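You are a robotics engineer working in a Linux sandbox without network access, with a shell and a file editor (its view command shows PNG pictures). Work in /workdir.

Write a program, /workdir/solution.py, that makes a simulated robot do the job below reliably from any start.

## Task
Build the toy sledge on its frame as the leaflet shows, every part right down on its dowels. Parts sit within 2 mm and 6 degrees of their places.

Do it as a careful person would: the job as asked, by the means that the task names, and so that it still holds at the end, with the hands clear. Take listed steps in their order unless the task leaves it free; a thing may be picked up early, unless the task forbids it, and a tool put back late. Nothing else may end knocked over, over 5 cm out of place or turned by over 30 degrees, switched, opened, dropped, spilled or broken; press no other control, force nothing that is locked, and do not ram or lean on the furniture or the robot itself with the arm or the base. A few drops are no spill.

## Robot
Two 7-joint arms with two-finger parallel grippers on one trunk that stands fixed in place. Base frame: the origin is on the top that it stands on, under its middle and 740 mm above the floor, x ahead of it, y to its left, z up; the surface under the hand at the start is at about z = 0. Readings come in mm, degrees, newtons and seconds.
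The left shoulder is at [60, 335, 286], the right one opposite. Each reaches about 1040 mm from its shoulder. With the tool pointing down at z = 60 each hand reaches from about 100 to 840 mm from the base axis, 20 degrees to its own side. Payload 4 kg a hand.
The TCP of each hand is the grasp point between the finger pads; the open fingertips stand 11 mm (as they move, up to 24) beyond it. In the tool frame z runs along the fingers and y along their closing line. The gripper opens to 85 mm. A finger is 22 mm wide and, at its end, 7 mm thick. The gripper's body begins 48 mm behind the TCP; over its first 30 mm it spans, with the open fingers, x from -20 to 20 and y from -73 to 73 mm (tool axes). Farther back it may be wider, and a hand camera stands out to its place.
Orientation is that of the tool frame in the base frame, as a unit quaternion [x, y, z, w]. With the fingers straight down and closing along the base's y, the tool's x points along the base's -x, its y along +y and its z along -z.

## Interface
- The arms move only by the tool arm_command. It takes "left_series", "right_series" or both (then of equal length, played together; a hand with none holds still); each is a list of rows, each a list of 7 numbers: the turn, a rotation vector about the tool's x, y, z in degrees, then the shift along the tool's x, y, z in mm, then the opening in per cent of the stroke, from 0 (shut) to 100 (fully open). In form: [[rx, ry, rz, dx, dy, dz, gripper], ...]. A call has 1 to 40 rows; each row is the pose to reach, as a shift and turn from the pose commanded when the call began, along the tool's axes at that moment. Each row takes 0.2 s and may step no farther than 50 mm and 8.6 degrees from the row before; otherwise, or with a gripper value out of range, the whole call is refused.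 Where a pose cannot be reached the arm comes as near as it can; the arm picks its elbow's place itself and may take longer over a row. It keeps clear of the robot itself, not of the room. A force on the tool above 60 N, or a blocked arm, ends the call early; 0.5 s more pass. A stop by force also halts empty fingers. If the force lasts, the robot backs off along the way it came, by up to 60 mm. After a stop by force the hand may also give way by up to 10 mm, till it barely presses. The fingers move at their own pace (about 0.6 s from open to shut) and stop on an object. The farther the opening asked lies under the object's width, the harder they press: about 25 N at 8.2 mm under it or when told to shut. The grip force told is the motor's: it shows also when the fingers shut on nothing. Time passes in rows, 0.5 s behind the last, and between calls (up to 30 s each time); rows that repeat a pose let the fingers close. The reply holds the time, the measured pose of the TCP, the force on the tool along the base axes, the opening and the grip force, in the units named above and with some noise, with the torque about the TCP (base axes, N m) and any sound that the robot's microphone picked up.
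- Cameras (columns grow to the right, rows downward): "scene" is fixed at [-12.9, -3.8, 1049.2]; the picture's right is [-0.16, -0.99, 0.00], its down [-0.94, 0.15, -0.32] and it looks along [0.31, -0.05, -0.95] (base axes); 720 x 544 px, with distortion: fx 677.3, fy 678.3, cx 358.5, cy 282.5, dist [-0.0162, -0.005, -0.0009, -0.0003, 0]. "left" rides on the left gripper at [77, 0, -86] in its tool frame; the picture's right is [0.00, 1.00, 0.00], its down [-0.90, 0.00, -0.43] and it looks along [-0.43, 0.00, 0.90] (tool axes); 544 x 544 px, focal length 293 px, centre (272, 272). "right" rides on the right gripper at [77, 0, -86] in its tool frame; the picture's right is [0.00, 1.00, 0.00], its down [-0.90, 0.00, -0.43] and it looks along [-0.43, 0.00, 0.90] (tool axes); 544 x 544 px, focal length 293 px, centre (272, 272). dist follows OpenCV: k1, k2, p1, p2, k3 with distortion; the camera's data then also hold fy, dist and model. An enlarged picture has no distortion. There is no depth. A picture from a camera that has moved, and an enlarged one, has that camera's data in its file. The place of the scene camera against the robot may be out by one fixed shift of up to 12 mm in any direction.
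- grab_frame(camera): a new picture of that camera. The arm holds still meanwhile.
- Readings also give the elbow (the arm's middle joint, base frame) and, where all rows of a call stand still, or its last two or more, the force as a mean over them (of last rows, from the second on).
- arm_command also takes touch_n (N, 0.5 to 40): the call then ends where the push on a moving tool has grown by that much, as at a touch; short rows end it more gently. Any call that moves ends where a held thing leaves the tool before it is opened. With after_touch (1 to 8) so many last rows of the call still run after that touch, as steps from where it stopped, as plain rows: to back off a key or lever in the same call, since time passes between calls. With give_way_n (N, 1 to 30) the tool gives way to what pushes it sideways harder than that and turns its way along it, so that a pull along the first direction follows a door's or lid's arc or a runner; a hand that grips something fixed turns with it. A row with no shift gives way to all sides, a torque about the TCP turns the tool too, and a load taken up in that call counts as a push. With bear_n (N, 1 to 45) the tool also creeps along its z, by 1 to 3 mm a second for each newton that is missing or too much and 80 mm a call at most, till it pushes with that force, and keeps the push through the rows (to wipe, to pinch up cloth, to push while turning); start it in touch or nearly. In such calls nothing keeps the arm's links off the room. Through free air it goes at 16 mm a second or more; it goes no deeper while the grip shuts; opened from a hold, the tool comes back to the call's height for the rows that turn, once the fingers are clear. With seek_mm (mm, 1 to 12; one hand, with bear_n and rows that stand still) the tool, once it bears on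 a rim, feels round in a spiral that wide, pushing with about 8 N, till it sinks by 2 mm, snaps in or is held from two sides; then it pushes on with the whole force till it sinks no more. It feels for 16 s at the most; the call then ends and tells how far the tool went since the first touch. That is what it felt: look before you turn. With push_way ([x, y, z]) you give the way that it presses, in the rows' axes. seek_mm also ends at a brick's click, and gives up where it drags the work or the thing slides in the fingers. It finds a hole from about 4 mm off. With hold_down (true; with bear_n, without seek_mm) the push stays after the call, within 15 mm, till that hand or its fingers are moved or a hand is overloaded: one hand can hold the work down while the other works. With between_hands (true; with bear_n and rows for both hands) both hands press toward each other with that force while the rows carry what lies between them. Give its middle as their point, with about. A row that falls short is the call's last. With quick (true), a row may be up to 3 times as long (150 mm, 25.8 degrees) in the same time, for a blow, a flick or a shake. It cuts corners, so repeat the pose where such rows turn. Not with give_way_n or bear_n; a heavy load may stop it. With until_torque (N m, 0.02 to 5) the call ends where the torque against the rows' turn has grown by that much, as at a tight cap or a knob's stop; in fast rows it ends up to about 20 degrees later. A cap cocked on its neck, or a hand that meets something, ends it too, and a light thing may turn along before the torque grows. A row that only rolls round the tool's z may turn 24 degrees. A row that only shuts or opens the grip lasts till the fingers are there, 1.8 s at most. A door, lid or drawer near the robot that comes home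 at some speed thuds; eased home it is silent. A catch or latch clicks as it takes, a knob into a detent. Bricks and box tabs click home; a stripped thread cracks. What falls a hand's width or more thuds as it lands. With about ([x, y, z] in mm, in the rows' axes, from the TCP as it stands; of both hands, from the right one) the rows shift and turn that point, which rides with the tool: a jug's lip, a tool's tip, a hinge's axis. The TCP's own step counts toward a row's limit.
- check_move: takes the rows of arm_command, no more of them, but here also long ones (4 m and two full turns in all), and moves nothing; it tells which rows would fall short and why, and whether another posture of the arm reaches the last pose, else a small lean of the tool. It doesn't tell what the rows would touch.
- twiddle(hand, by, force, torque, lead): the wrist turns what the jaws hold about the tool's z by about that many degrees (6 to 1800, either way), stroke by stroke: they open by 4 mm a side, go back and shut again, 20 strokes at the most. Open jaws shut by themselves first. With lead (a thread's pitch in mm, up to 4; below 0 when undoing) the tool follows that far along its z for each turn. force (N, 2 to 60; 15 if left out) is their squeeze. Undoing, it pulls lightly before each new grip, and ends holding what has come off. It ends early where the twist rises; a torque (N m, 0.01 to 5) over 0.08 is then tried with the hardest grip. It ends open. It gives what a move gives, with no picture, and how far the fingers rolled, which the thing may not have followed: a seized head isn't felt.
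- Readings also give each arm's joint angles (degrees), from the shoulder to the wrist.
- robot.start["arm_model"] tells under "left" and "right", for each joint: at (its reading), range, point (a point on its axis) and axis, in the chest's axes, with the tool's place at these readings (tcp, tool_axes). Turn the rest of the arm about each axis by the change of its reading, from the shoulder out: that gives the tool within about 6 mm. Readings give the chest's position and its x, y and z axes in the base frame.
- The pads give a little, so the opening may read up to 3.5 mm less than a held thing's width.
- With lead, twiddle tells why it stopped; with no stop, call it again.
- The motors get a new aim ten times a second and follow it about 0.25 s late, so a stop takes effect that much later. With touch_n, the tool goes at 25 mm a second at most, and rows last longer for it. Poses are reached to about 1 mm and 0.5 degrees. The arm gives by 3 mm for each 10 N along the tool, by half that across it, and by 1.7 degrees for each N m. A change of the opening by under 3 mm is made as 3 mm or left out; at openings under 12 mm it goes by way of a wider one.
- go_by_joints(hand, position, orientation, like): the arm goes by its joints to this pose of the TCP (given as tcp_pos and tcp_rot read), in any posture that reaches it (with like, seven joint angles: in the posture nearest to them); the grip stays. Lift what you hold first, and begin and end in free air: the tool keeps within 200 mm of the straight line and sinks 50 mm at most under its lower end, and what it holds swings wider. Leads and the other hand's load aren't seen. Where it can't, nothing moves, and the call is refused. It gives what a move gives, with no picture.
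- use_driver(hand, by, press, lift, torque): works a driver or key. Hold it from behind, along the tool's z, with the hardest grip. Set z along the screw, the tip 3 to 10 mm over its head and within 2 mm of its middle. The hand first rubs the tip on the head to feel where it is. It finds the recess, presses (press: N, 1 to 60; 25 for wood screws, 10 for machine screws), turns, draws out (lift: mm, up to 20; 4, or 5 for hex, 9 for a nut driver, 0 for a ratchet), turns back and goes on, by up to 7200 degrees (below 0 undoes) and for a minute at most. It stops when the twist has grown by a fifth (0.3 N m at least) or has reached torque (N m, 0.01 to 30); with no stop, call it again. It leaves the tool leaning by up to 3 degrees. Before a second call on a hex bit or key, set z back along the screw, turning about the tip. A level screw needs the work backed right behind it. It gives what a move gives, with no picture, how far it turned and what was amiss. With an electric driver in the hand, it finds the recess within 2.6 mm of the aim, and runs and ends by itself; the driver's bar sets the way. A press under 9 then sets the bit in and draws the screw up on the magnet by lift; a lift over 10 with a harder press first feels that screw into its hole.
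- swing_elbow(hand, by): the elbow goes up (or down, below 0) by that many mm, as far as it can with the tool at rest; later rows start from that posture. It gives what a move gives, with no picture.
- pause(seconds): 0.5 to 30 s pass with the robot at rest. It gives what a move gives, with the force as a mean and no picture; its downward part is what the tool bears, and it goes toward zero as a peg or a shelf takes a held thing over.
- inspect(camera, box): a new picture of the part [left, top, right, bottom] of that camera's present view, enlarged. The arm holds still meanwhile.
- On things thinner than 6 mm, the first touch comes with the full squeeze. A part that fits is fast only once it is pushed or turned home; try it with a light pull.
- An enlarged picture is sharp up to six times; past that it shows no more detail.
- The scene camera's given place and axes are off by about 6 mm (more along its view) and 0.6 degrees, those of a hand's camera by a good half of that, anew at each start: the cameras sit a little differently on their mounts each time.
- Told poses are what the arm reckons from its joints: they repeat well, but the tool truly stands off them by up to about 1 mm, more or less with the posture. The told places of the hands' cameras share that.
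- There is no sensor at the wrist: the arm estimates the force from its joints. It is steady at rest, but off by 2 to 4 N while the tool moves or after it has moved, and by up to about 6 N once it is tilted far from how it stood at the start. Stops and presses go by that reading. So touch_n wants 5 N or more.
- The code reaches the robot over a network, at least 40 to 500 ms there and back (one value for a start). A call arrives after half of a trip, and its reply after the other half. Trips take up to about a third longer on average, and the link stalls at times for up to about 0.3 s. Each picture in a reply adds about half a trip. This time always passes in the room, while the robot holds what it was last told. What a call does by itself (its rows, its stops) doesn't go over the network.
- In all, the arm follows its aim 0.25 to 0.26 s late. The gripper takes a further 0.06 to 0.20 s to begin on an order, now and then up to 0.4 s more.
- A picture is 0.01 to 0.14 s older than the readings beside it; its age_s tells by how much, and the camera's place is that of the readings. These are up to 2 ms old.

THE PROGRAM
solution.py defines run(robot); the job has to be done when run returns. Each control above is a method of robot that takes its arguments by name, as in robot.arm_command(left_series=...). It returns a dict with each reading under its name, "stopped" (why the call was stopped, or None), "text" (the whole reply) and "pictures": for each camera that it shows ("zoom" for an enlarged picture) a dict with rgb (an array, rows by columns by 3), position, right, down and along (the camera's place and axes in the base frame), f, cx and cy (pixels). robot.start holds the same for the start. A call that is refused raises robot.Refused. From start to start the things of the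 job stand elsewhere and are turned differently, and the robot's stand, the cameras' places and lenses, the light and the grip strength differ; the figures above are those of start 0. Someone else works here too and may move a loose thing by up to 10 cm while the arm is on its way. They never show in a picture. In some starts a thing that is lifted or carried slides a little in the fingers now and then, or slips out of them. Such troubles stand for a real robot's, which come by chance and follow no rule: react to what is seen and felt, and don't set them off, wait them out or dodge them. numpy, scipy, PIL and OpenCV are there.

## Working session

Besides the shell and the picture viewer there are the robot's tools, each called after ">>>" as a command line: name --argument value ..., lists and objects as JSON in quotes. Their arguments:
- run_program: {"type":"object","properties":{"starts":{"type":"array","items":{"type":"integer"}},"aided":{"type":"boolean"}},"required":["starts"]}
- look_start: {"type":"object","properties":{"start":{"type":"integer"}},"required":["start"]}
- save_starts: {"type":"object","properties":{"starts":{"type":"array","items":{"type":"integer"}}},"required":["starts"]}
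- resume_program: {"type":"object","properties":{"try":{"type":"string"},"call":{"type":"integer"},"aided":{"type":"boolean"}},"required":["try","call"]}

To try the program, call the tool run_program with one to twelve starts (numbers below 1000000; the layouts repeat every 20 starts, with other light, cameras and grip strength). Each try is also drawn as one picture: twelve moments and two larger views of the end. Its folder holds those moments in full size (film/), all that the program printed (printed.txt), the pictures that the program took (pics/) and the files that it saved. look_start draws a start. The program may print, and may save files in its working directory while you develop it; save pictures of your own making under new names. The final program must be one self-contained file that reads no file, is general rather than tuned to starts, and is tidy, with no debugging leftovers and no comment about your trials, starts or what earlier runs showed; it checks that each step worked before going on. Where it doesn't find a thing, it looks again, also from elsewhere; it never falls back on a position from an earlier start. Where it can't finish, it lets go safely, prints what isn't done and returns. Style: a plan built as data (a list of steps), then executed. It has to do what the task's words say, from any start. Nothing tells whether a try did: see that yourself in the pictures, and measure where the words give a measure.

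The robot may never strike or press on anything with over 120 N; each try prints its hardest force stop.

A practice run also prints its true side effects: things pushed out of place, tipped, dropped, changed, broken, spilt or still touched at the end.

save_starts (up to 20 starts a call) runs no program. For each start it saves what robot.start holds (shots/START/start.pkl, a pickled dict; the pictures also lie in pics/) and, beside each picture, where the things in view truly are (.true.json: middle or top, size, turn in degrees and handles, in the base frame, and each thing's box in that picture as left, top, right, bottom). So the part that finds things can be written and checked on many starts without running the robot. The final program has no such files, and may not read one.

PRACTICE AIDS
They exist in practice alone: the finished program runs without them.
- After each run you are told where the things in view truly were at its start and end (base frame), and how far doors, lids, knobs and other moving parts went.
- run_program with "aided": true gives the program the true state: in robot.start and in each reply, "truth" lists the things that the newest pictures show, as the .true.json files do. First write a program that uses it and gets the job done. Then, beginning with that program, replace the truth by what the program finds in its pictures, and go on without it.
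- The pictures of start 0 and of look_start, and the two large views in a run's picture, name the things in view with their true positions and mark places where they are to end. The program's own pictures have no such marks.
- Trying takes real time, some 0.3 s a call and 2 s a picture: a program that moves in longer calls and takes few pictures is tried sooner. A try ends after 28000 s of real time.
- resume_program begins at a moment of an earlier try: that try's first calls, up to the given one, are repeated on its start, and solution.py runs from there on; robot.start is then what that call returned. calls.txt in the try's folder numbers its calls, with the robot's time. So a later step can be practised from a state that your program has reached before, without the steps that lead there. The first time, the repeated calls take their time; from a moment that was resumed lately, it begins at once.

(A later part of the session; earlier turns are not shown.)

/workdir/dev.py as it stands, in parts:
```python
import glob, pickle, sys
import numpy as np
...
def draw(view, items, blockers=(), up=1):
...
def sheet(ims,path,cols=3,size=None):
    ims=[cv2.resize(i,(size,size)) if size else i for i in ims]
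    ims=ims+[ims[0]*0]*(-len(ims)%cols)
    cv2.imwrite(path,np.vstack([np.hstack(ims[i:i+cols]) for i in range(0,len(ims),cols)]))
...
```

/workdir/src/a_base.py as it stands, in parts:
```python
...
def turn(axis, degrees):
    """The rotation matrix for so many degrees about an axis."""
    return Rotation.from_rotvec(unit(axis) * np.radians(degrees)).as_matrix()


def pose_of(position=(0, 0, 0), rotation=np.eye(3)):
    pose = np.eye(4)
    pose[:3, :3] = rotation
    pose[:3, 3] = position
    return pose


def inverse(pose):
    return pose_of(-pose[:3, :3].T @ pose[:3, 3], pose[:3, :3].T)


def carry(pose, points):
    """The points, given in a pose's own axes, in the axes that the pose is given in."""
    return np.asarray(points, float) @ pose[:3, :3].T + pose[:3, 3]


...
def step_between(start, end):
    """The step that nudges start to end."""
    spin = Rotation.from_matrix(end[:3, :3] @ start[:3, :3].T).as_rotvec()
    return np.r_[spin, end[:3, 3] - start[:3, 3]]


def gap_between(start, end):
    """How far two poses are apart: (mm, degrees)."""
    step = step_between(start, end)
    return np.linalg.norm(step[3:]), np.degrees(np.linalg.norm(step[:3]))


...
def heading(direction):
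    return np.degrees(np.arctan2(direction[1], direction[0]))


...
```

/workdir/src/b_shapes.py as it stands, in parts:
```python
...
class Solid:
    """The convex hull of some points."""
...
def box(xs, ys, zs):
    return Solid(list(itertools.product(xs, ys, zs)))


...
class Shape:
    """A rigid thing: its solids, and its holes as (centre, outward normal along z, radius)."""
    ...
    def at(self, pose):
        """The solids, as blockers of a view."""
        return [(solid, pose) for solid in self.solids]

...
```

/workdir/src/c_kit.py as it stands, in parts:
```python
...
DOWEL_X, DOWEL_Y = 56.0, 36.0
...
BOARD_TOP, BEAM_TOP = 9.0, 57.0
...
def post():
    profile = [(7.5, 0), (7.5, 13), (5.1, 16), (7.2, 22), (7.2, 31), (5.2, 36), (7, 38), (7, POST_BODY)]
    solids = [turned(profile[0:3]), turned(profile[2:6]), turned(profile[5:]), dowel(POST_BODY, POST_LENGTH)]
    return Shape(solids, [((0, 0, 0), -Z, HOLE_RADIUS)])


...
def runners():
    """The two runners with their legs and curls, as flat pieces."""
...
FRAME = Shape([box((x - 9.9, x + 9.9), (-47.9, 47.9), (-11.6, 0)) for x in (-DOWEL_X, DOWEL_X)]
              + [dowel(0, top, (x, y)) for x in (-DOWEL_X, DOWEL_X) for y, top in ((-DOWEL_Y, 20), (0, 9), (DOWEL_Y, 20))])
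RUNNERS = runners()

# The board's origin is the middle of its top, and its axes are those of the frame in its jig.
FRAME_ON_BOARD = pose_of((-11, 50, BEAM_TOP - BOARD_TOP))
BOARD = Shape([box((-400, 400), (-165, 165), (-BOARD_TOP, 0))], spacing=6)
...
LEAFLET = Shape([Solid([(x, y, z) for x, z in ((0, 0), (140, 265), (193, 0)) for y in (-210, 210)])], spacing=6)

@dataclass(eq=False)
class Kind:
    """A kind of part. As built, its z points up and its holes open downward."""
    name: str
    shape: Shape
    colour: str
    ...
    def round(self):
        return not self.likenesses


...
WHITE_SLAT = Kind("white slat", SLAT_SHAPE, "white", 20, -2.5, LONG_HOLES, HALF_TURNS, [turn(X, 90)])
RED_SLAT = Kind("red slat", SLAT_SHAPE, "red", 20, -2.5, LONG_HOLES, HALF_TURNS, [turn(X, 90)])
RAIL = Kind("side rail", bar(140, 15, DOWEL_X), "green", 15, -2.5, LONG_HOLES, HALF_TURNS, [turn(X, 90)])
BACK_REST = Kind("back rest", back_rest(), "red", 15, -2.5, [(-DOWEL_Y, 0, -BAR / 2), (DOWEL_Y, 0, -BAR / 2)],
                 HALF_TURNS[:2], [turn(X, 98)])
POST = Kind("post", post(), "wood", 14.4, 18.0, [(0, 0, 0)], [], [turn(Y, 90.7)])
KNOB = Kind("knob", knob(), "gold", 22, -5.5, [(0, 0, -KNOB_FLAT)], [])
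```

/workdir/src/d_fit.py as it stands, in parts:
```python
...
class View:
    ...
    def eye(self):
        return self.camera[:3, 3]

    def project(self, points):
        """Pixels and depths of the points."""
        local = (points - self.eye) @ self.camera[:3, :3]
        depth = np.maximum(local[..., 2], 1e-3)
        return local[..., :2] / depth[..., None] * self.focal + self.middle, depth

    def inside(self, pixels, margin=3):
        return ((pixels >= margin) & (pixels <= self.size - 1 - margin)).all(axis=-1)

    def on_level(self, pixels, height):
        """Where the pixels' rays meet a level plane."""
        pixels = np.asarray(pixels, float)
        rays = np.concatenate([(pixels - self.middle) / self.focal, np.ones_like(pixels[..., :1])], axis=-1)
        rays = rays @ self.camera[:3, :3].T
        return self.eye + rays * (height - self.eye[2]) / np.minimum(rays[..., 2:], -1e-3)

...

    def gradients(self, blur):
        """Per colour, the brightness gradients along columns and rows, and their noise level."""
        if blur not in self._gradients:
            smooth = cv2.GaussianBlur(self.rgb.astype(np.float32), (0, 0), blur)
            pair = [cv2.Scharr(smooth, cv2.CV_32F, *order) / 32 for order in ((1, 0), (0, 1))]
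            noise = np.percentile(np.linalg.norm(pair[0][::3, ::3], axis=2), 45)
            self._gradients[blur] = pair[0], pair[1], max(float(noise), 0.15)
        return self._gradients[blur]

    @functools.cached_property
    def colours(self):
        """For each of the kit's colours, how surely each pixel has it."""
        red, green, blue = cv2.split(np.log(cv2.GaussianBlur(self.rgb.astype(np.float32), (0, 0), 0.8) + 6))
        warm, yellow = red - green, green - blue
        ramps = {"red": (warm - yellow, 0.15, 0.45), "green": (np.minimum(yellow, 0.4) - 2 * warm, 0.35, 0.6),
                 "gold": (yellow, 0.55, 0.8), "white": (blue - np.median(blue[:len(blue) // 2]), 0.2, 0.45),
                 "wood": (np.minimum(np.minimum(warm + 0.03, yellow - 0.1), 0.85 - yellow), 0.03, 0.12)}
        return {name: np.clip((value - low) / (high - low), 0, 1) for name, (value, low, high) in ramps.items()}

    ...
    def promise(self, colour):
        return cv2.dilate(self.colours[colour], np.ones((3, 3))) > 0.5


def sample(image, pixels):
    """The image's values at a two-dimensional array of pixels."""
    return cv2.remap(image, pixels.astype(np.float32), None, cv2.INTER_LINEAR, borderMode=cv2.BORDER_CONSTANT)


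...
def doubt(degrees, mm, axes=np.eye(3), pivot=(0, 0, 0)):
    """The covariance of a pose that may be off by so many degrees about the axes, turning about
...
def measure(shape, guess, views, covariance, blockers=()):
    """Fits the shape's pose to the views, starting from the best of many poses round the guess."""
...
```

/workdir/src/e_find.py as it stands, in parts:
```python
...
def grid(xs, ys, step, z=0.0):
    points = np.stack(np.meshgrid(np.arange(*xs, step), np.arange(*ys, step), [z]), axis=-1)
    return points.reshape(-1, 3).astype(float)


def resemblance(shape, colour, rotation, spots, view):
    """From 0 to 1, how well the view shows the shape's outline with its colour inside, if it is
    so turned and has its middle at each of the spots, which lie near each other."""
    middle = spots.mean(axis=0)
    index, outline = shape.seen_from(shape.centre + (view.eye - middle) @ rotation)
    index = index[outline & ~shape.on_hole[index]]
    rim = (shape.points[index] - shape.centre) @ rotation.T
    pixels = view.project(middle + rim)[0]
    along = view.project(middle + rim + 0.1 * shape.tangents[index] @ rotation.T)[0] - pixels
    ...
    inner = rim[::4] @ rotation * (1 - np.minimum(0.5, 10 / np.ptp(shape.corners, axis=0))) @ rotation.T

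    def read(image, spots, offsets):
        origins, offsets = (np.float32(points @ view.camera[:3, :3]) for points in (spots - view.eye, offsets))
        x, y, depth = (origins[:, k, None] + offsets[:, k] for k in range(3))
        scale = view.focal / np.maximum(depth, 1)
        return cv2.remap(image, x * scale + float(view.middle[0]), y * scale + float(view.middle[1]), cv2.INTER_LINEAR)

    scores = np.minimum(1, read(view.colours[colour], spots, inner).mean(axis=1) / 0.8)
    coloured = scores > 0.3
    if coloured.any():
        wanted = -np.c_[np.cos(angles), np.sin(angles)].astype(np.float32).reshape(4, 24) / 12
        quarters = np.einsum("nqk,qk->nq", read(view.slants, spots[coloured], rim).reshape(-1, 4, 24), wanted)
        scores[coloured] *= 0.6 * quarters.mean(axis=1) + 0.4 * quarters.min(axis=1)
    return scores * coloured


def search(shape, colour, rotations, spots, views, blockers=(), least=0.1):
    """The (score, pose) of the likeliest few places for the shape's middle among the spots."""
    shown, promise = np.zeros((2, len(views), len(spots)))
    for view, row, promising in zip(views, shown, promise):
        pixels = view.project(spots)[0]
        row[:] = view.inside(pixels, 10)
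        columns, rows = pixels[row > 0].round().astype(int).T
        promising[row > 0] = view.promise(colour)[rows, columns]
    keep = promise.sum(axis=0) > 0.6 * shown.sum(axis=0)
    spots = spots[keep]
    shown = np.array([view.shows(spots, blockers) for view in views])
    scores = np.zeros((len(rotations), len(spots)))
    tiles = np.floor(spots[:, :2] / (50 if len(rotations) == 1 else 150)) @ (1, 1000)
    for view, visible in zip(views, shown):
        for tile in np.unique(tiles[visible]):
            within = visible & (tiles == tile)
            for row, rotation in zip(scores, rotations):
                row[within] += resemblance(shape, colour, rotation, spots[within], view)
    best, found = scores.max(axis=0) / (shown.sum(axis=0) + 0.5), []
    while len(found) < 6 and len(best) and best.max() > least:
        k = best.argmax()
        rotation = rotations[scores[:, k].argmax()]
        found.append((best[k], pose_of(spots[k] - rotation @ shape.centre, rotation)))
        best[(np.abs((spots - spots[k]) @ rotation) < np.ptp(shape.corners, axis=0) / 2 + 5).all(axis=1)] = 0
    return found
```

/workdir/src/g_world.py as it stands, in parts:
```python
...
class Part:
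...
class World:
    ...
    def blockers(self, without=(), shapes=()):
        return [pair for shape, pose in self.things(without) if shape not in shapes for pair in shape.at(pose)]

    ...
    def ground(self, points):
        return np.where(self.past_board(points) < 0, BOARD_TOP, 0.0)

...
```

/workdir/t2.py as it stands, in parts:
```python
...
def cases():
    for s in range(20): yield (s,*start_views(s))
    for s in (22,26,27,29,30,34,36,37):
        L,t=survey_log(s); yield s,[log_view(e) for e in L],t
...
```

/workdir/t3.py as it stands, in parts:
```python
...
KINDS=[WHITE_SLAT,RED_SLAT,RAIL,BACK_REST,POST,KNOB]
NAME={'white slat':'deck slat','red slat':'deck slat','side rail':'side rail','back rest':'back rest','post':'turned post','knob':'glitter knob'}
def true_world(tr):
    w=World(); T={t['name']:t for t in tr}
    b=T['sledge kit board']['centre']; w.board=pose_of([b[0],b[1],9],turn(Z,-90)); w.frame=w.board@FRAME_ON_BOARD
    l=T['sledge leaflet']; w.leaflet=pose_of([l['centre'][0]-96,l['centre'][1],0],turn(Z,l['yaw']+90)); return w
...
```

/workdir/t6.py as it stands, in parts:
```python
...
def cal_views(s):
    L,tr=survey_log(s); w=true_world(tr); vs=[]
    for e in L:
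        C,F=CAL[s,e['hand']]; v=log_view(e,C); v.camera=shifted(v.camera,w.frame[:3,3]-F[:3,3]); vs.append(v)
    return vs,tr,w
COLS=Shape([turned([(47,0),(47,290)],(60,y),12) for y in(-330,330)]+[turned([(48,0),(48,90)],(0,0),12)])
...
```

View /workdir/tmp/a.png

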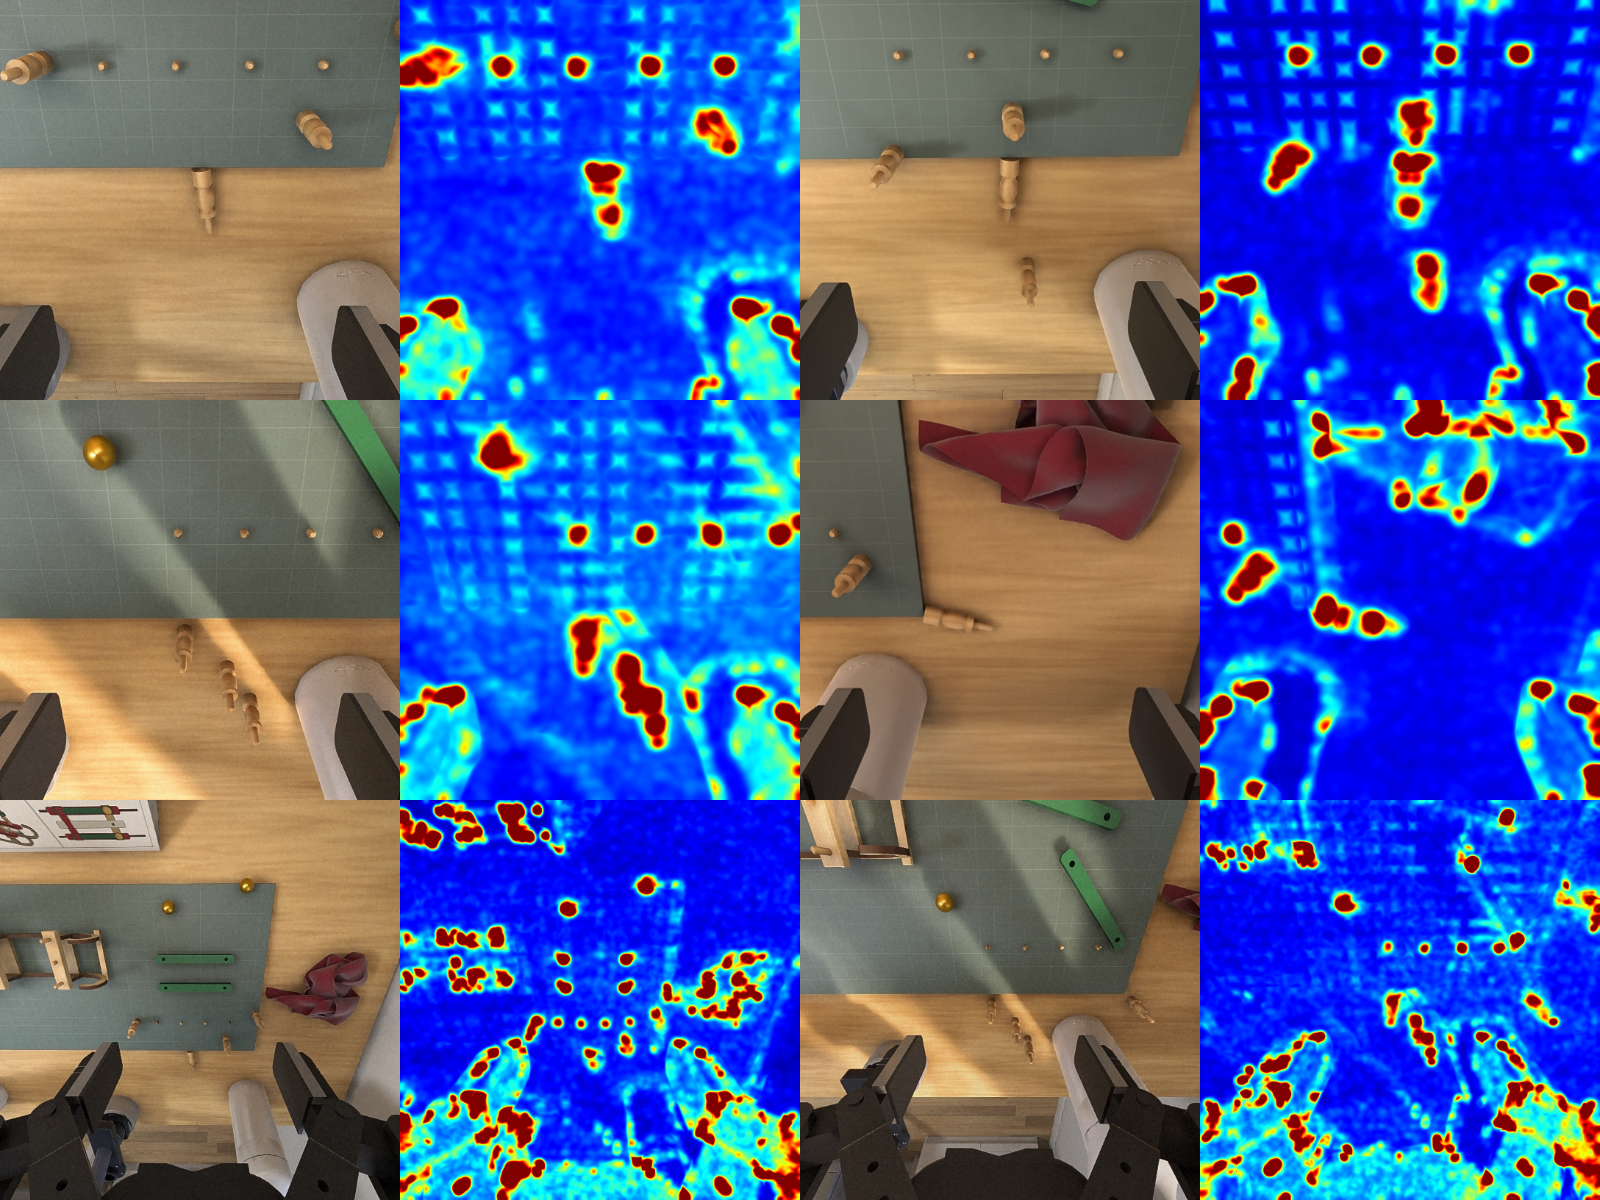

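```bash
cd /workdir && python - <<'EOF'
s=open('src/d_fit.py').read()
a=s.index('    @functools.cached_property\n    def colours'); b=s.index('def sample(')
s=s[:a]+'''    def blurred(self, image, mm):
        return cv2.GaussianBlur(image, (0, 0), max(0.7, mm * self.ground_scale))

    @functools.cached_property
    def ground_scale(self):
        """Pixels a mm on the table in the middle of the picture."""
        return self.focal / np.clip(self.project(self.on_level(self.size / 2, 0))[1], 100, 600)

    @functools.cached_property
    def shades(self):
        return np.log(self.blurred(self.rgb.astype(np.float32), 0.7) + 6)

    @functools.cached_property
    def structure(self):
        """Each pixel's squared gradient, and that times the cosine and sine of twice its direction."""
        gx, gy = (cv2.Scharr(self.shades, cv2.CV_32F, *order, scale=self.ground_scale / 32) for order in ((1, 0), (0, 1)))
        return np.dstack([value.mean(axis=2) for value in (gx ** 2 + gy ** 2, gx ** 2 - gy ** 2, 2 * gx * gy)])

    @functools.cached_property
    def slants(self):
        """The directions of the edges, faded where these are faint."""
        return self.blurred(self.structure[..., 1:] / (self.structure[..., :1] + FAINT ** 2), SLANT_BLUR)

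    @functools.cached_property
    def colours(self):
        """How surely each pixel has each of the kit's colours. Turned wood differs from the
        table's by edges that run more than one way."""
        red, green, blue = cv2.split(self.shades)
        warm, yellow = red - green, green - blue
        pooled = self.blurred(self.structure, 4.0)
        crossing = np.sqrt(np.abs(pooled[..., 0] - np.linalg.norm(pooled[..., 1:], axis=2)) / 2)
        wood = ramp(warm, 0.0, 0.09) * ramp(yellow, 0.12, 0.2) * ramp(yellow, 0.85, 0.72)
        return {"red": ramp(warm - yellow, 0.15, 0.45), "green": ramp(np.minimum(yellow, 0.4) - 2 * warm, 0.35, 0.6),
                "white": ramp(blue - np.median(blue[:len(blue) // 2]), 0.2, 0.45), "gold": ramp(yellow, 0.55, 0.8),
                "wood": wood, "turned wood": wood * ramp(crossing, 0.011, 0.024)}


FAINT = 0.03
SLANT_BLUR = 1.0


def ramp(values, low, high):
    return np.clip((values - low) / (high - low), 0, 1).astype(np.float32)


'''+s[b:]
open('src/d_fit.py','w').write(s)
s=open('src/e_find.py').read()
s=s.replace("view.promise(colour)[rows, columns]","cv2.dilate(view.colours[colour], np.ones((5, 5)))[rows, columns]").replace("promise.sum(axis=0) > 0.6 * shown.sum(axis=0)","promise.sum(axis=0) > 0.4 * shown.sum(axis=0)")
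open('src/e_find.py','w').write(s)
s=open('src/c_kit.py').read()
s=s.replace('post(), "wood"','post(), "turned wood"')
open('src/c_kit.py','w').write(s)
EOF
python t6.py
```

```text
22 wide U3:28,20,16x,12 L1:14x,10x 4.1s
22 outer U3:31,23,22 L1:12,10x 5.6s
22 outerz U3:32,29,24 L1:17,10x,10x 5.9s
26 wide U3:32,31,30,18x,10x L1:11x,10x,10x,10x 4.2s
26 outer U3:39,36,35,18x,12x,12x L1:12 6.3s
26 outerz U3:37,37,34,18x,12x,10x L1:15,11x,10x 6.1s
27 wide U3:21x,20,17x,16x,14x,12 L1:19x,18x,12x,12x 3.1s
27 outer U3:30,27,21,11x,11x L1:15,12x,11x,11x 5.7s
27 outerz U3:28,21,20,17x,16x L1:19x,18,16x,12x 5.1s
29 wide U4:41,34,12,11,10x L0:13x,13x 3.7s
29 outer U4:44,41,30,19 L0: 5.2s
29 outerz U4:39,30,20,19 L0:10x 4.6s
30 wide U3:38,26,14 L1:11x 4.2s
30 outer U3:34,30,26 L1:14,10x,10x 5.3s
30 outerz U3:32,29,17 L1:15,10x,10x 5.3s
34 wide U4:31,29,25,19,16x,14x L0:21x,18x,14x,12x,11x,10x 3.8s
34 outer U4:40,32,30,27,10x L0:14x,13x,11x,10x 6.1s
34 outerz U4:34,29,27,20,10x L0:16x,15x,13x,10x 6.1s
36 wide U4:19,16,16,16x,12x,12 L0:18x,16x,13x,12x,10x 6.2s
36 outer U4:29,21,19,19x,15,11x L0:16x,10x 9.1s
36 outerz U4:20,19,19x,18,15,11x L0:17x,16x,13x,12x,12x,11x 7.8s
37 wide U4:29,26,24,10,10x L0:12x,11x,10x,10x 4.8s
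37 outer U4:33,31,28,15 L0:12x 6.1s
37 outerz U4:35,27,18,18,10x L0:10x 5.7s
```

```bash
cd /workdir && cat > t7.py <<'EOF'
from t6 import *
ims=[]
for s,tag in ((30,'nearz'),(27,'nearz'),(22,'nearz'),(26,'outerz')):
    vs,tr,w=cal_views(s); v=[v for v in vs if v.arm=='right' and v.tag==tag][0]
    t=[t for t in tr if t['name']=='turned post' and t['centre'][2]<20][0]; c=np.array(t['centre'])
    sp=grid((c[0]-10,c[0]+10),(c[1]-10,c[1]+10),1.0,7.3)
    f=search(POST.shape,POST.colour,[turn(Z,y)@POST.other_lies[0] for y in range(0,360,5)],sp,[v])
    fit=measure(POST.shape,f[0][1],[v],doubt((0.5,0.5,5),(2,2,0.5),pivot=f[0][1][:3,2]*30)); print(f[0][0]*1.5,fit.quality,carry(fit.pose,POST.shape.centre),c)
    px=v.project(c)[0].astype(int); cr=lambda im,u:im[(px[1]-60)*u:(px[1]+60)*u,(px[0]-60)*u:(px[0]+60)*u]
    sl=v.slants; hsv=np.dstack([(np.arctan2(sl[...,1],sl[...,0])/np.pi*90)%180,np.full(sl.shape[:2],255),np.linalg.norm(sl,axis=2)*255]).astype(np.uint8)
    ims+=[cr(cv2.resize(v.rgb[:,:,::-1],None,fx=3,fy=3,interpolation=cv2.INTER_CUBIC),3),cr(draw(v,[(POST.shape,fit.pose)],up=3),3),cr(cv2.cvtColor(hsv,cv2.COLOR_HSV2BGR),1),cr(cv2.cvtColor((v.colours['turned wood']*255).astype(np.uint8),cv2.COLOR_GRAY2BGR),1)]
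sheet(ims,'tmp/a.png',4,330)
EOF
python t7.py
```

```text
0.28234750032424927 0.3881588490703975 [ 167.36 -196.08    7.25] [ 168. -194.    7.]
0.35601937770843506 0.6577040775413875 [ 168.28 -198.44    6.89] [ 168. -199.    7.]
0.33712834119796753 0.47743991933865526 [ 162.72 -331.88    7.23] [ 162. -333.    7.]
0.3830089271068573 0.5404028787235373 [ 142.66 -413.14    7.49] [ 143. -414.    7.]
```

View /workdir/tmp/a.png

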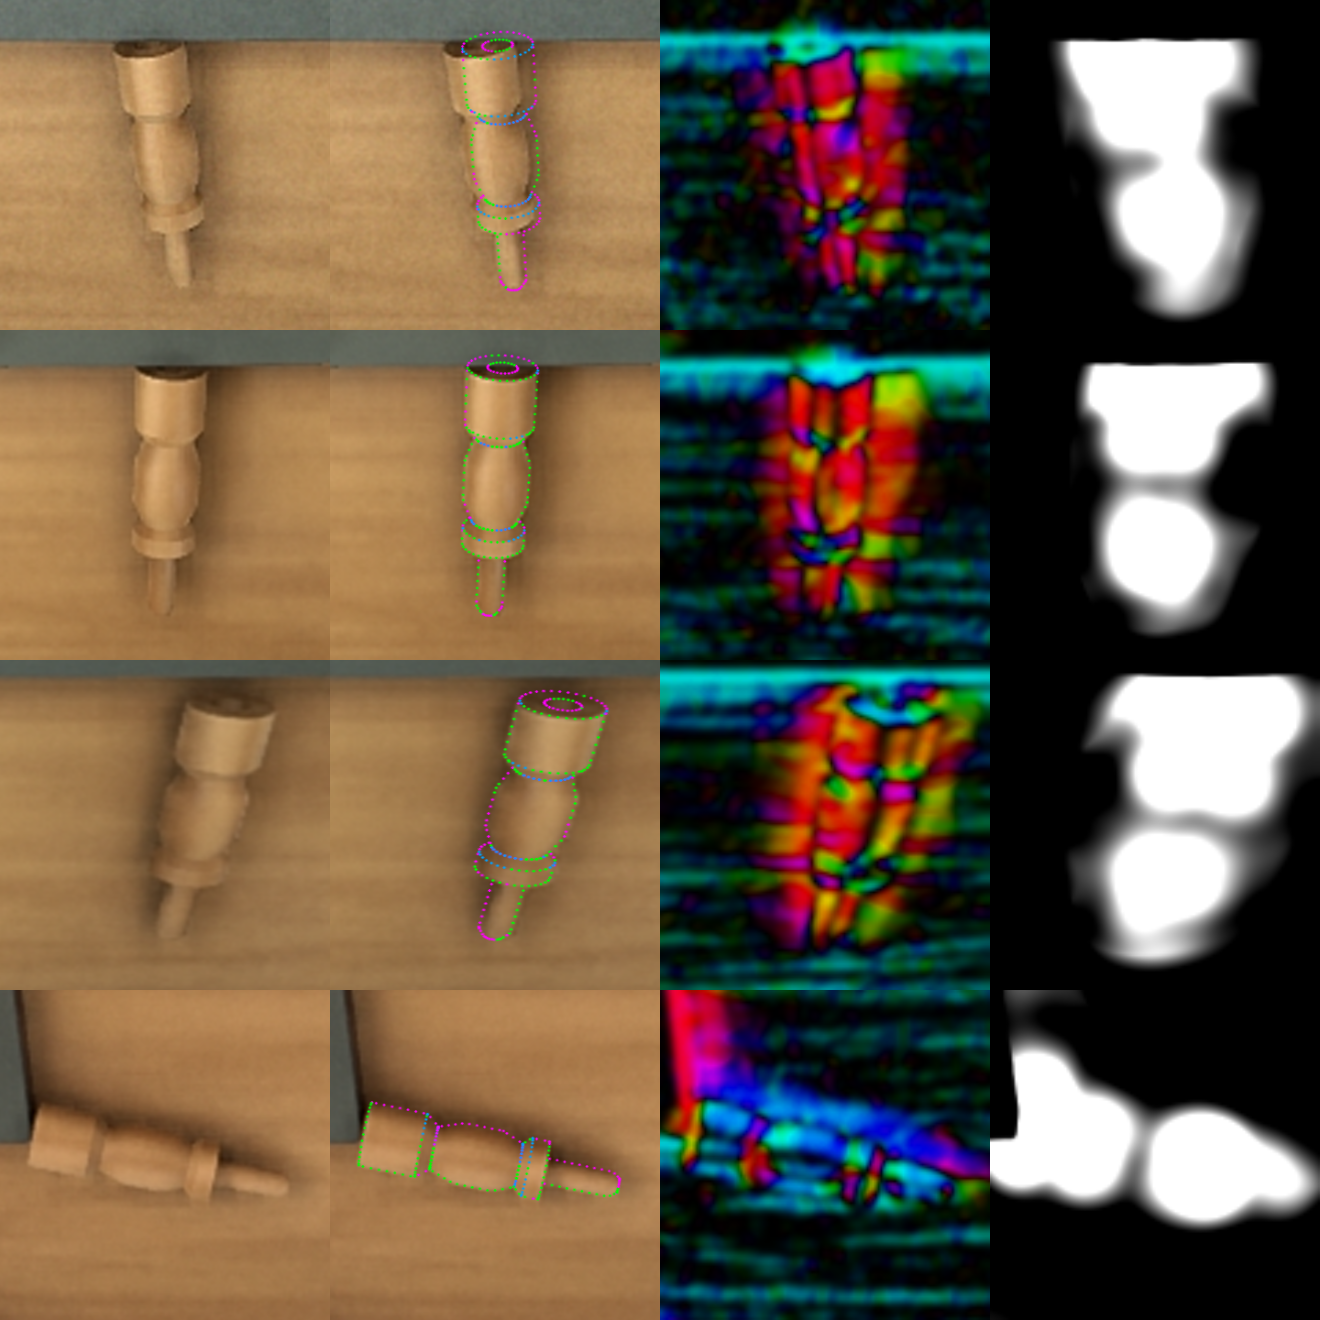

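```bash
cd /workdir && python - <<'EOF'
s=open('src/d_fit.py').read()
s=s.replace('''    def gradients(self, blur):''','''    def free_of(self, blockers):
        """A mask of the pixels that show neither the hand nor the blockers."""
        mask = np.ones(self.rgb.shape[:2], np.float32)
        for solid, pose in self.hand + list(blockers):
            pixels, depth = self.project(carry(pose, solid.points))
            if depth.max() > 20:
                cv2.fillConvexPoly(mask, cv2.convexHull(np.int32(pixels.clip(-2e4, 2e4).round())), 0)
        return cv2.erode(mask, np.ones((3, 3)))

    def values(self, image, points):
        """The image's values where it shows the points, and zero for those outside it."""
        pixels = self.project(points)[0]
        columns, rows = np.clip(pixels.round(), 0, self.size - 1).astype(int).T
        return image[rows, columns] * self.inside(pixels, 8)

    def gradients(self, blur):''')
open('src/d_fit.py','w').write(s)
s=open('src/e_find.py').read()
s=s.replace("def resemblance(shape, colour, rotation, spots, view):","def resemblance(shape, rotation, spots, view, colour):")
s=s.replace("read(view.colours[colour], spots, inner)","read(colour, spots, inner)")
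a=s.index('def search(')
s=s[:a]+'''def search(shape, colour, rotations, spots, views, blockers=()):
    """The score and the pose of the likeliest place for the shape's middle among the spots."""
    masks = [view.free_of(blockers) for view in views]
    colours = [view.colours[colour] * mask for view, mask in zip(views, masks)]
    shown = np.array([view.values(mask, spots) > 0 for view, mask in zip(views, masks)])
    promise = sum(view.values(cv2.dilate(image, np.ones((5, 5))), spots) for view, image in zip(views, colours))
    keep = shown.any(axis=0) & (promise > 0.4 * shown.sum(axis=0))
    if not keep.any():
        return 0.0, None
    spots, shown = spots[keep], shown[:, keep]
    scores = np.zeros((len(rotations), len(spots)))
    tiles = np.floor(spots[:, :2] / (50 if len(rotations) == 1 else 150)) @ (1, 1000)
    for view, image, visible in zip(views, colours, shown):
        for tile in np.unique(tiles[visible]):
            within = visible & (tiles == tile)
            for row, rotation in zip(scores, rotations):
                row[within] += resemblance(shape, rotation, spots[within], view, image)
    scores /= shown.sum(axis=0) + 0.3
    which, where = np.unravel_index(scores.argmax(), scores.shape)
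    return scores.max(), pose_of(spots[where] - rotations[which] @ shape.centre, rotations[which])


def yawed(rotation, start, stop, step):
    return [turn(Z, yaw) @ rotation for yaw in np.arange(start, stop, step)]


def find_frame(views):
    """The frame's pose, from one of its beams and the edges of the rest of it, or None."""
    spots = grid((100, 750), (-500, 500), 3.0, BEAM_TOP + BEAM.centre[2])
    wide = doubt((1, 1, 2), 5)
    for view in views:
        score, beam = search(BEAM, "turned wood", yawed(np.eye(3), 0, 180, 5), spots, [view])
        if beam is None:
            continue
        fits = [measure(FRAME, beam @ pose_of((side * DOWEL_X, 0, 0)), [view], wide) for side in (-1, 1)]
        best = max(fits, key=lambda fit: fit.merit)
        if best.quality > 0.7 and best.seen > 400:
            level = turn(Z, heading(best.pose[:3, 0]))
            ways = [pose_of((*best.pose[:2, 3], BEAM_TOP), rotation) for rotation in yawed(level, 0, 360, 180)]
            merits = [sum(measure(RUNNERS, way, [other], doubt(0.7, 4), FRAME.at(way)).merit for other in views) for way in ways]
            print('   frame',round(score,2),round(best.quality,2),int(best.seen),np.round(merits))
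            return ways[int(np.argmax(merits))]
    return None


def find_leaflet(views, board):
    """The leaflet's pose, from the lower edge of its page, or None."""
    spots = carry(board, grid((-300, 300), (165, 330), 2.0, LEAFLET_FOOT.centre[2] - BOARD_TOP))
    score, pose = search(LEAFLET_FOOT, "white", yawed(board[:3, :3], 70, 111, 1), spots, views)
    print('   leaflet',round(score,2))
    return pose
'''
open('src/e_find.py','w').write(s)
s=open('src/c_kit.py').read()
s=s.replace("RUNNERS = runners()\n","RUNNERS = runners()\nBEAM = Shape([box((-9.9, 9.9), (-47.9, 47.9), (-11.6, 0))])\n")
s=s.replace("\n\n\n@dataclass(eq=False)\nclass Kind","\nLEAFLET_FOOT = Shape([Solid([(x, y, z) for x, z in ((0, 0), (26, 50), (27, 0)) for y in (-210, 210)])], spacing=4)\n\n\n@dataclass(eq=False)\nclass Kind")
open('src/c_kit.py','w').write(s)
EOF
cat > t8.py <<'EOF'
from t3 import *
ims=[]
for s,vs,tr in cases():
    w=true_world(tr); V=[v for v in vs if v.tag=='start']; t0=time.time()
    F=find_frame(V)
    print(s,None if F is None else np.round(gap_between(F,w.frame),1),'%.1f'%(time.time()-t0))
    if s in(0,5,22): ims+=[v.rgb[:,:,::-1] for v in V]
sheet(ims,'tmp/a.png',3,480)
EOF
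python t8.py | paste - - 
```

```text
   frame 0.35 0.8 685 [ 839. 1115.]	0 [4.2 0.2] 6.8
   frame 0.13 0.96 439 [1000. 1179.]	1 [1.8 0.2] 5.9
   frame 0.2 0.93 447 [791. 842.]	2 [4.2 0.1] 5.6
   frame 0.19 0.91 712 [713. 987.]	3 [1. 0.] 5.8
   frame 0.39 0.73 655 [691. 795.]	4 [4.2 0.4] 8.0
   frame 0.38 0.85 632 [680. 787.]	5 [3.  0.5] 8.5
   frame 0.22 0.89 715 [ 869. 1145.]	6 [0.6 0.1] 6.3
   frame 0.18 0.92 699 [ 947. 1122.]	7 [5.2 0. ] 6.5
   frame 0.24 0.88 683 [ 884. 1277.]	8 [3.8 0.3] 6.7
   frame 0.22 0.85 684 [ 783. 1102.]	9 [2.6 0. ] 6.2
   frame 0.36 0.88 652 [ 810. 1131.]	10 [0.6 0. ] 6.7
11 None 4.7	   frame 0.29 0.83 641 [ 787. 1122.]
12 [2.  0.2] 7.0	   frame 0.37 0.92 649 [ 815. 1150.]
13 [4.8 0.1] 7.2	   frame 0.44 0.78 682 [676. 989.]
14 [7.7 0.2] 10.2	   frame 0.31 0.86 638 [796. 852.]
15 [2.  0.4] 8.6	   frame 0.21 0.93 709 [ 836. 1093.]
16 [3.1 0.5] 6.5	   frame 0.32 0.85 674 [ 895. 1309.]
17 [4.7 0.2] 6.7	   frame 0.23 0.93 699 [ 887. 1148.]
18 [3.2 0.2] 6.5	   frame 0.38 0.92 655 [815. 952.]
19 [2.9 0.1] 7.6	   frame 0.34 0.86 673 [ 927. 1295.]
22 [2.4 0.4] 6.7	   frame 0.35 0.76 645 [ 868. 1081.]
26 [1.6 0. ] 9.0	   frame 0.17 0.92 619 [740. 863.]
27 [3.8 0.2] 6.0	   frame 0.26 0.95 691 [ 916. 1251.]
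29 [4.9 0.5] 6.1	   frame 0.33 0.82 669 [ 678. 1043.]
30 [2.8 0. ] 6.8	   frame 0.26 0.86 674 [ 744. 1087.]
34 [1.8 0.3] 6.4	   frame 0.21 0.82 694 [ 661. 1064.]
36 [2.3 0.4] 6.9	   frame 0.29 0.91 675 [ 807. 1145.]
37 [5.8 0. ] 6.3	
```

View /workdir/tmp/a.png

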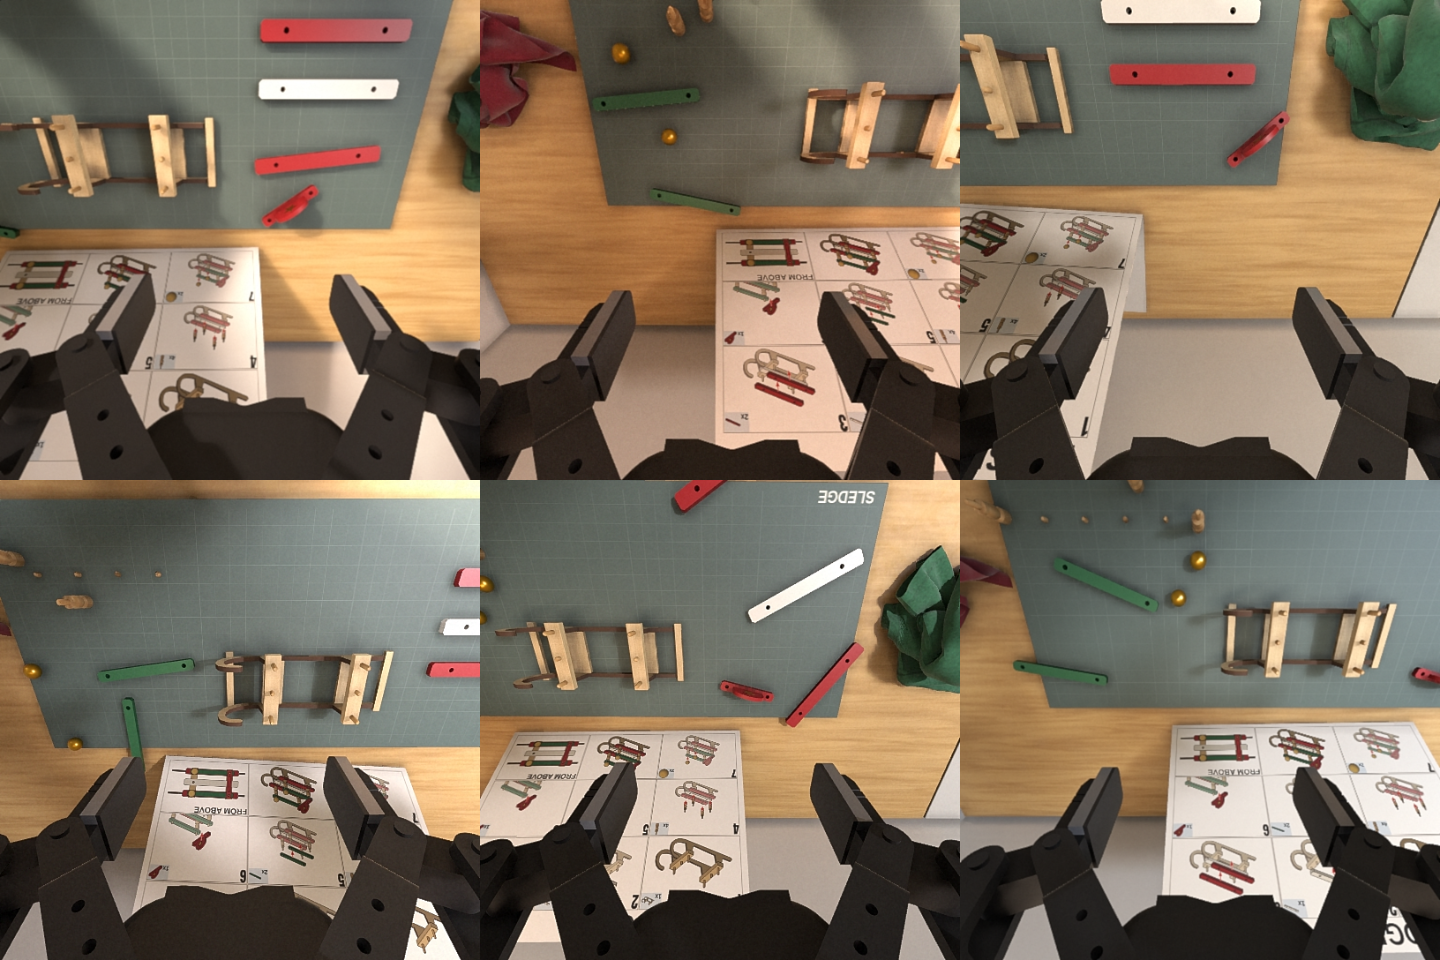

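```bash
cd /workdir && python - <<'EOF'
s=open('src/d_fit.py').read()
s=s.replace('''"wood": wood, "turned wood": wood * ramp(crossing, 0.011, 0.024)}''','''"pale wood": ramp(red - self.blurred(red, 20), 0.05, 0.2) * ramp(warm, -0.02, 0.03),
                "turned wood": wood * ramp(crossing, 0.011, 0.024)}''')
open('src/d_fit.py','w').write(s)
s=open('src/e_find.py').read()
a=s.index('def find_frame(')
s=s[:a]+'''def find_frame(views):
    """The frame's pose, from one of its beams and the edges of the rest of it, or None."""
    spots = grid((100, 750), (-500, 500), 3.0, BEAM_TOP + BEAM.centre[2])
    tried = []
    for view in views + views:
        beam = search(BEAM, "pale wood", yawed(np.eye(3), 0, 180, 5), spots, [view], tried)[1]
        if beam is None:
            continue
        fits = [measure(FRAME, beam @ pose_of((side * DOWEL_X, 0, 0)), [view], doubt((1, 1, 2), 5)) for side in (-1, 1)]
        best = max(fits, key=lambda fit: fit.merit)
        if best.quality > 0.7 and best.seen > 400:
            ways = [pose_of((*best.pose[:2, 3], BEAM_TOP), rotation)
                    for rotation in yawed(turn(Z, heading(best.pose[:3, 0])), 0, 360, 180)]
            return max(ways, key=lambda way: sum(measure(shape, pose, [other], doubt(0.7, 4), FRAME.at(way)).merit for other in views
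                                                 for shape, pose in ((RUNNERS, way), (BOARD, way @ inverse(FRAME_ON_BOARD)))))
        tried += BEAM.at(beam)
    return None


def find_leaflet(views, board):
    """The leaflet's pose behind the board, from the white along the foot of its page, or None."""
    row = np.linspace(-206, 206, 30)
    page = [(0.53 * z, y, z) for y in row for z in (3, 14)] + [(0.53 * z, y, z) for y in (-206, 206) for z in range(20, 70, 10)]
    beside = [(x, y, 0) for y in row for x in (-3, -9)] + [(0.53 * z, y, z) for y in (-216, 216) for z in range(0, 70, 8)]
    points, signs = np.array(page + beside), np.repeat([1, -1], [len(page), len(beside)])
    spots = carry(board, grid((-300, 300), (165, 300), 3.0, -BOARD_TOP))
    rotations = yawed(board[:3, :3], 78, 103, 1.5)
    scores = np.zeros((len(rotations), len(spots)))
    for view in views:
        evidence = (2 * view.colours["white"] - 1) * view.free_of([])
        for row, rotation in zip(scores, rotations):
            row += read_at(view, evidence, spots, points @ rotation.T) @ signs
    which, where = np.unravel_index(scores.argmax(), scores.shape)
    print('   leaflet',scores.max().round())
    return pose_of(spots[where], rotations[which]) if scores.max() > 40 else None
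'''
a=s.index("    def read(image"); b=s.index("    scores = np.minimum(1, read")
s=s[:a]+s[b:]
s=s.replace("read(colour, spots, inner)","read_at(view, colour, spots, inner)").replace("read(view.slants,","read_at(view, view.slants,")
s=s.replace("def resemblance(",'''def read_at(view, image, spots, offsets):
    """The image's values at each spot (rows) shifted by each offset (columns)."""
    origins, offsets = (np.float32(points @ view.camera[:3, :3]) for points in (spots - view.eye, offsets))
    x, y, depth = (origins[:, k, None] + offsets[:, k] for k in range(3))
    scale = view.focal / np.maximum(depth, 1)
    return cv2.remap(image, x * scale + float(view.middle[0]), y * scale + float(view.middle[1]), cv2.INTER_LINEAR)


def resemblance(''')
open('src/e_find.py','w').write(s)
s=open('src/c_kit.py').read()
import re
s=re.sub(r"LEAFLET_FOOT = .*\n","",s)
open('src/c_kit.py','w').write(s)
EOF
cat > t8.py <<'EOF'
from t3 import *
ims=[]
for s,vs,tr in cases():
    w=true_world(tr); V=[v for v in vs if v.tag=='start']; t0=time.time()
    F=find_frame(V); B=w.board if F is None else F@inverse(FRAME_ON_BOARD)
    Lf=find_leaflet(V,B); d=step_between(w.leaflet,Lf)
    print(s,None if F is None else np.round(gap_between(F,w.frame),1),np.round(np.r_[d[3:5],np.degrees(d[2])],1),'%.1f'%(time.time()-t0))
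EOF
python t8.py | paste - - - -
```

```text
   leaflet 126.0	0 [4.3 0.1] [6.5 4.8 0.6] 10.9	   leaflet 194.0	1 [1.2 0.1] [ 3.  -4.3 -0.1] 12.3
   leaflet 165.0	2 [4.2 0.1] [ 3.9 -1.8  0.6] 10.2	   leaflet 99.0	3 [1. 0.] [8.  2.1 0.5] 9.7
   leaflet 109.0	4 [4.2 0.4] [-2.4 -1.5  0.9] 12.8	   leaflet 158.0	5 [3.  0.5] [-0.1  8.2 -0. ] 12.4
   leaflet 148.0	6 [0.6 0.1] [-0.2  3.4  0.1] 10.0	   leaflet 146.0	7 [5.2 0. ] [1.2 4.1 0.5] 9.7
   leaflet 138.0	8 [3.8 0.3] [ 3.3 -2.3 -2.2] 10.0	   leaflet 156.0	9 [2.6 0. ] [4.6 3.7 0.5] 10.9
   leaflet 246.0	10 [0.6 0. ] [ 0.9  2.5 -0. ] 10.5	   leaflet 184.0	11 [5.  0.5] [-5.3  1.4  0. ] 15.5
   leaflet 246.0	12 [3.  0.4] [ 0.7  4.5 -0.1] 14.6	   leaflet 216.0	13 [4.8 0.1] [ 0.9 -1.7  1.1] 11.3
   leaflet 184.0	14 [6.2 0. ] [-4.7 -1.2  1. ] 10.5	   leaflet 112.0	15 [2.  0.4] [ 5.9  3.4 -0.1] 12.5
   leaflet 127.0	16 [3.1 0.5] [7.9 2.3 0.5] 10.7	   leaflet 192.0	17 [4.7 0.2] [ 5.8  2.2 -0.3] 11.2
   leaflet 141.0	18 [3.9 0.3] [-1.7  0.9  0.8] 13.2	   leaflet 104.0	19 [2.9 0.1] [12.   2.5  3.1] 12.6
   leaflet 227.0	22 [2.4 0.4] [4.3 1.6 0.1] 10.3	   leaflet 207.0	26 [1.6 0. ] [ 2.2 -1.5  0. ] 13.1
   leaflet 130.0	27 [5.9 0.3] [-5.1  2.5  0.8] 12.1	   leaflet 138.0	29 [4.9 0.5] [7.4 8.  1. ] 10.0
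   leaflet 201.0	30 [3.2 0.1] [6.8 3.8 0.1] 14.4	   leaflet 193.0	34 [1.8 0.3] [ 3.1  1.7 -0.8] 10.6
   leaflet 205.0	36 [2.3 0.4] [-0.4  2.2  0.4] 10.7	   leaflet 193.0	37 [5.8 0. ] [ 5.2  2.  -0.5] 10.5
```

```bash
cd /workdir && cat >> src/e_find.py <<'EOF'


def resting_height(shape, rotation):
    """How high the shape's middle is over the ground that it rests on."""
    return -((shape.corners - shape.centre) @ rotation[2]).min()


def likeliest(kind, spots, views, blockers):
    """The score and the pose of the likeliest part of a kind that rests on one of the spots."""
    best = 0.0, None
    for lie in [np.eye(3), *kind.other_lies]:
        upright = lie[2, 2] > 0.9
        rotations = [lie] if kind.round and upright else yawed(lie, 0, 180 if upright else 360, 280 / kind.shape.radius)
        found = search(kind.shape, kind.colour, rotations, spots + Z * resting_height(kind.shape, lie), views, blockers)
        best = max(best, found, key=lambda pair: pair[0])
        if best[0] > kind.sure:
            break
    return best
EOF
cat > t9.py <<'EOF'
from t6 import *
COUNT=dict(zip(KINDS,(1,2,2,1,4,2)))
for k in KINDS: k.sure=0.25 if k is POST else 0.4
for s in (22,26,27,29,30,34,36,37):
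    vs,tr,w=cal_views(s); t0=time.time(); out=[]
    sp=grid((-20,660),(-620,620),2.0); sp[:,2]=w.ground(sp)
    for k in [WHITE_SLAT,RED_SLAT,RAIL,BACK_REST,KNOB,POST]:
        V=[v for v in vs if v.tag in (('start','wide') if k is not POST else sys.argv[1].split(','))and (k is not POST or v.arm=='right')]; r=[]
        if len(sys.argv)>2 and k is not POST:
            w.parts+=[Part(k,pose_of(np.array(t['centre'])-k.shape.centre,turn(Z,t['yaw']))) for t in tr if t['name']==NAME[k.name]]; continue
        for i in range(COUNT[k]+1):
            sc,p=likeliest(k,sp,V,w.blockers()+LEAFLET.at(w.leaflet)+COLS.at(np.eye(4)))
            if p is None: r.append('-'); break
            C=np.array([t['centre'] for t in tr if t['name']==NAME[k.name]])
            d=np.linalg.norm(C-carry(p,k.shape.centre),axis=1).min()
            r.append('%d'%(sc*100)+('L' if p[2,2]<0.9 else '')+('(%.0f)'%d if d<12 else 'x'))
            if i<COUNT[k]: w.parts.append(Part(k,p))
        out.append(k.name[:2]+':'+','.join(r))
    print(s,' '.join(out),'%.0fs'%(time.time()-t0))
EOF
python t9.py wide,near,outer & python t9.py wide,nearz,outerz p > tmp/o.txt; wait; cat tmp/o.txt
```

```text
Still running in the background as job /tmp/bash_jobs.1000/721a2ecae779 (pid 2252).
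```

```bash
cd /workdir; cat /tmp/bash_jobs.1000/721a2ecae779/stdout; top -bn1 | head -12; kill -- -$(cat /tmp/bash_jobs.1000/721a2ecae779/pid); cat tmp/o.txt
```

```text
top - 09:31:15 up  1:31,  0 users,  load average: 1.17, 1.45, 1.26
Tasks: 82 total, 2 running, 80 sleep, 0 d-sleep, 0 stopped, 0 zombie
%Cpu(s): 91.5 us,  8.5 sy,  0.0 ni,  0.0 id,  0.0 wa,  0.0 hi,  0.0 si,  0.0 st 
MiB Mem :   3984.7 total,   3581.8 free,    460.4 used,    132.7 buff/cache     
MiB Swap:      0.0 total,      0.0 free,      0.0 used.   3524.4 avail Mem 

  PID USER      PR  NI    VIRT    RES    SHR S  %CPU  %MEM     TIME+ COMMAND
 2256 agent     20   0  729160 261180  55780 R 195.3   6.4  10:11.89 python3.13
    1 root      10 -10   67528  13288   9956 S   0.0   0.3   0:32.74 process_a+
    2 root      20   0       0      0      0 S   0.0   0.0   0:00.01 kthreadd
    3 root      20   0       0      0      0 S   0.0   0.0   0:00.00 pool_work+
    4 root       0 -20       0      0      0 I   0.0   0.0   0:00.00 kworker/R+
22 po:35(2),31(2),26(2),19L(2),13L(7) 24s
26 po:40(1),40(1),39(1),17L(4),12Lx 26s
27 po:31(0),23(1),22(1),16L(1),13Lx 41s
29 po:42(1),35(1),22(1),18(1),11x 30s
30 po:35(0),33(0),20(2),13L(3),11Lx 32s
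34 po:37(1),36(2),32(2),22(1),12Lx 28s
36 po:22(0),20(2),19(1),16(1),14Lx 64s
37 po:38(2),29(1),23(2),18(0),10Lx 33s
```

```bash
cd /workdir && sed -i 's/^import glob, pickle, sys$/import glob, pickle, sys, os\nos.environ["OPENBLAS_NUM_THREADS"]=os.environ["OMP_NUM_THREADS"]="1"\nimport cv2; cv2.setNumThreads(1)/' dev.py && cat > t10.py <<'EOF'
from t6 import *
import cProfile,pstats
for k in KINDS: k.sure=0.25 if k is POST else 0.4
vs,tr,w=cal_views(36)
sp=grid((-20,660),(-620,620),2.0); sp[:,2]=w.ground(sp)
V=[v for v in vs if v.tag in('start','wide')]
pr=cProfile.Profile(); pr.enable()
for k in KINDS[:4]:
    t0=time.time(); print(k.name,likeliest(k,sp,V,w.blockers()+LEAFLET.at(w.leaflet)+COLS.at(np.eye(4)))[0],time.time()-t0,flush=True)
pr.disable(); pstats.Stats(pr).sort_stats('tottime').print_stats(8)
EOF
timeout 300 python t10.py | cut -c1-150
```

```text
white slat 0.5924698321715646 8.569955110549927
red slat 0.5411948607518122 4.763173580169678
side rail 0.4929906648138295 3.9035351276397705
back rest 0.5202398352001024 3.8780980110168457
         1699889 function calls (1699877 primitive calls) in 21.115 seconds

   Ordered by: internal time
   List reduced from 181 to 8 due to restriction <8>

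   ncalls  tottime  percall  cumtime  percall filename:lineno(function)
    94662    2.805    0.000    2.805    0.000 {method 'reduce' of 'numpy.ufunc' objects}
     5906    2.622    0.000   18.151    0.003 src:571(resemblance)
     9346    1.917    0.000    1.917    0.000 {remap}
     6731    1.726    0.000    4.338    0.001 src:112(hides)
    12552    1.557    0.000    1.580    0.000 src:310(project)
    37384    1.265    0.000    1.265    0.000 src:566(<genexpr>)
     9346    1.167    0.000    4.620    0.000 src:563(read_at)
     5906    1.054    0.000    5.993    0.001 src:181(seen_from)
```

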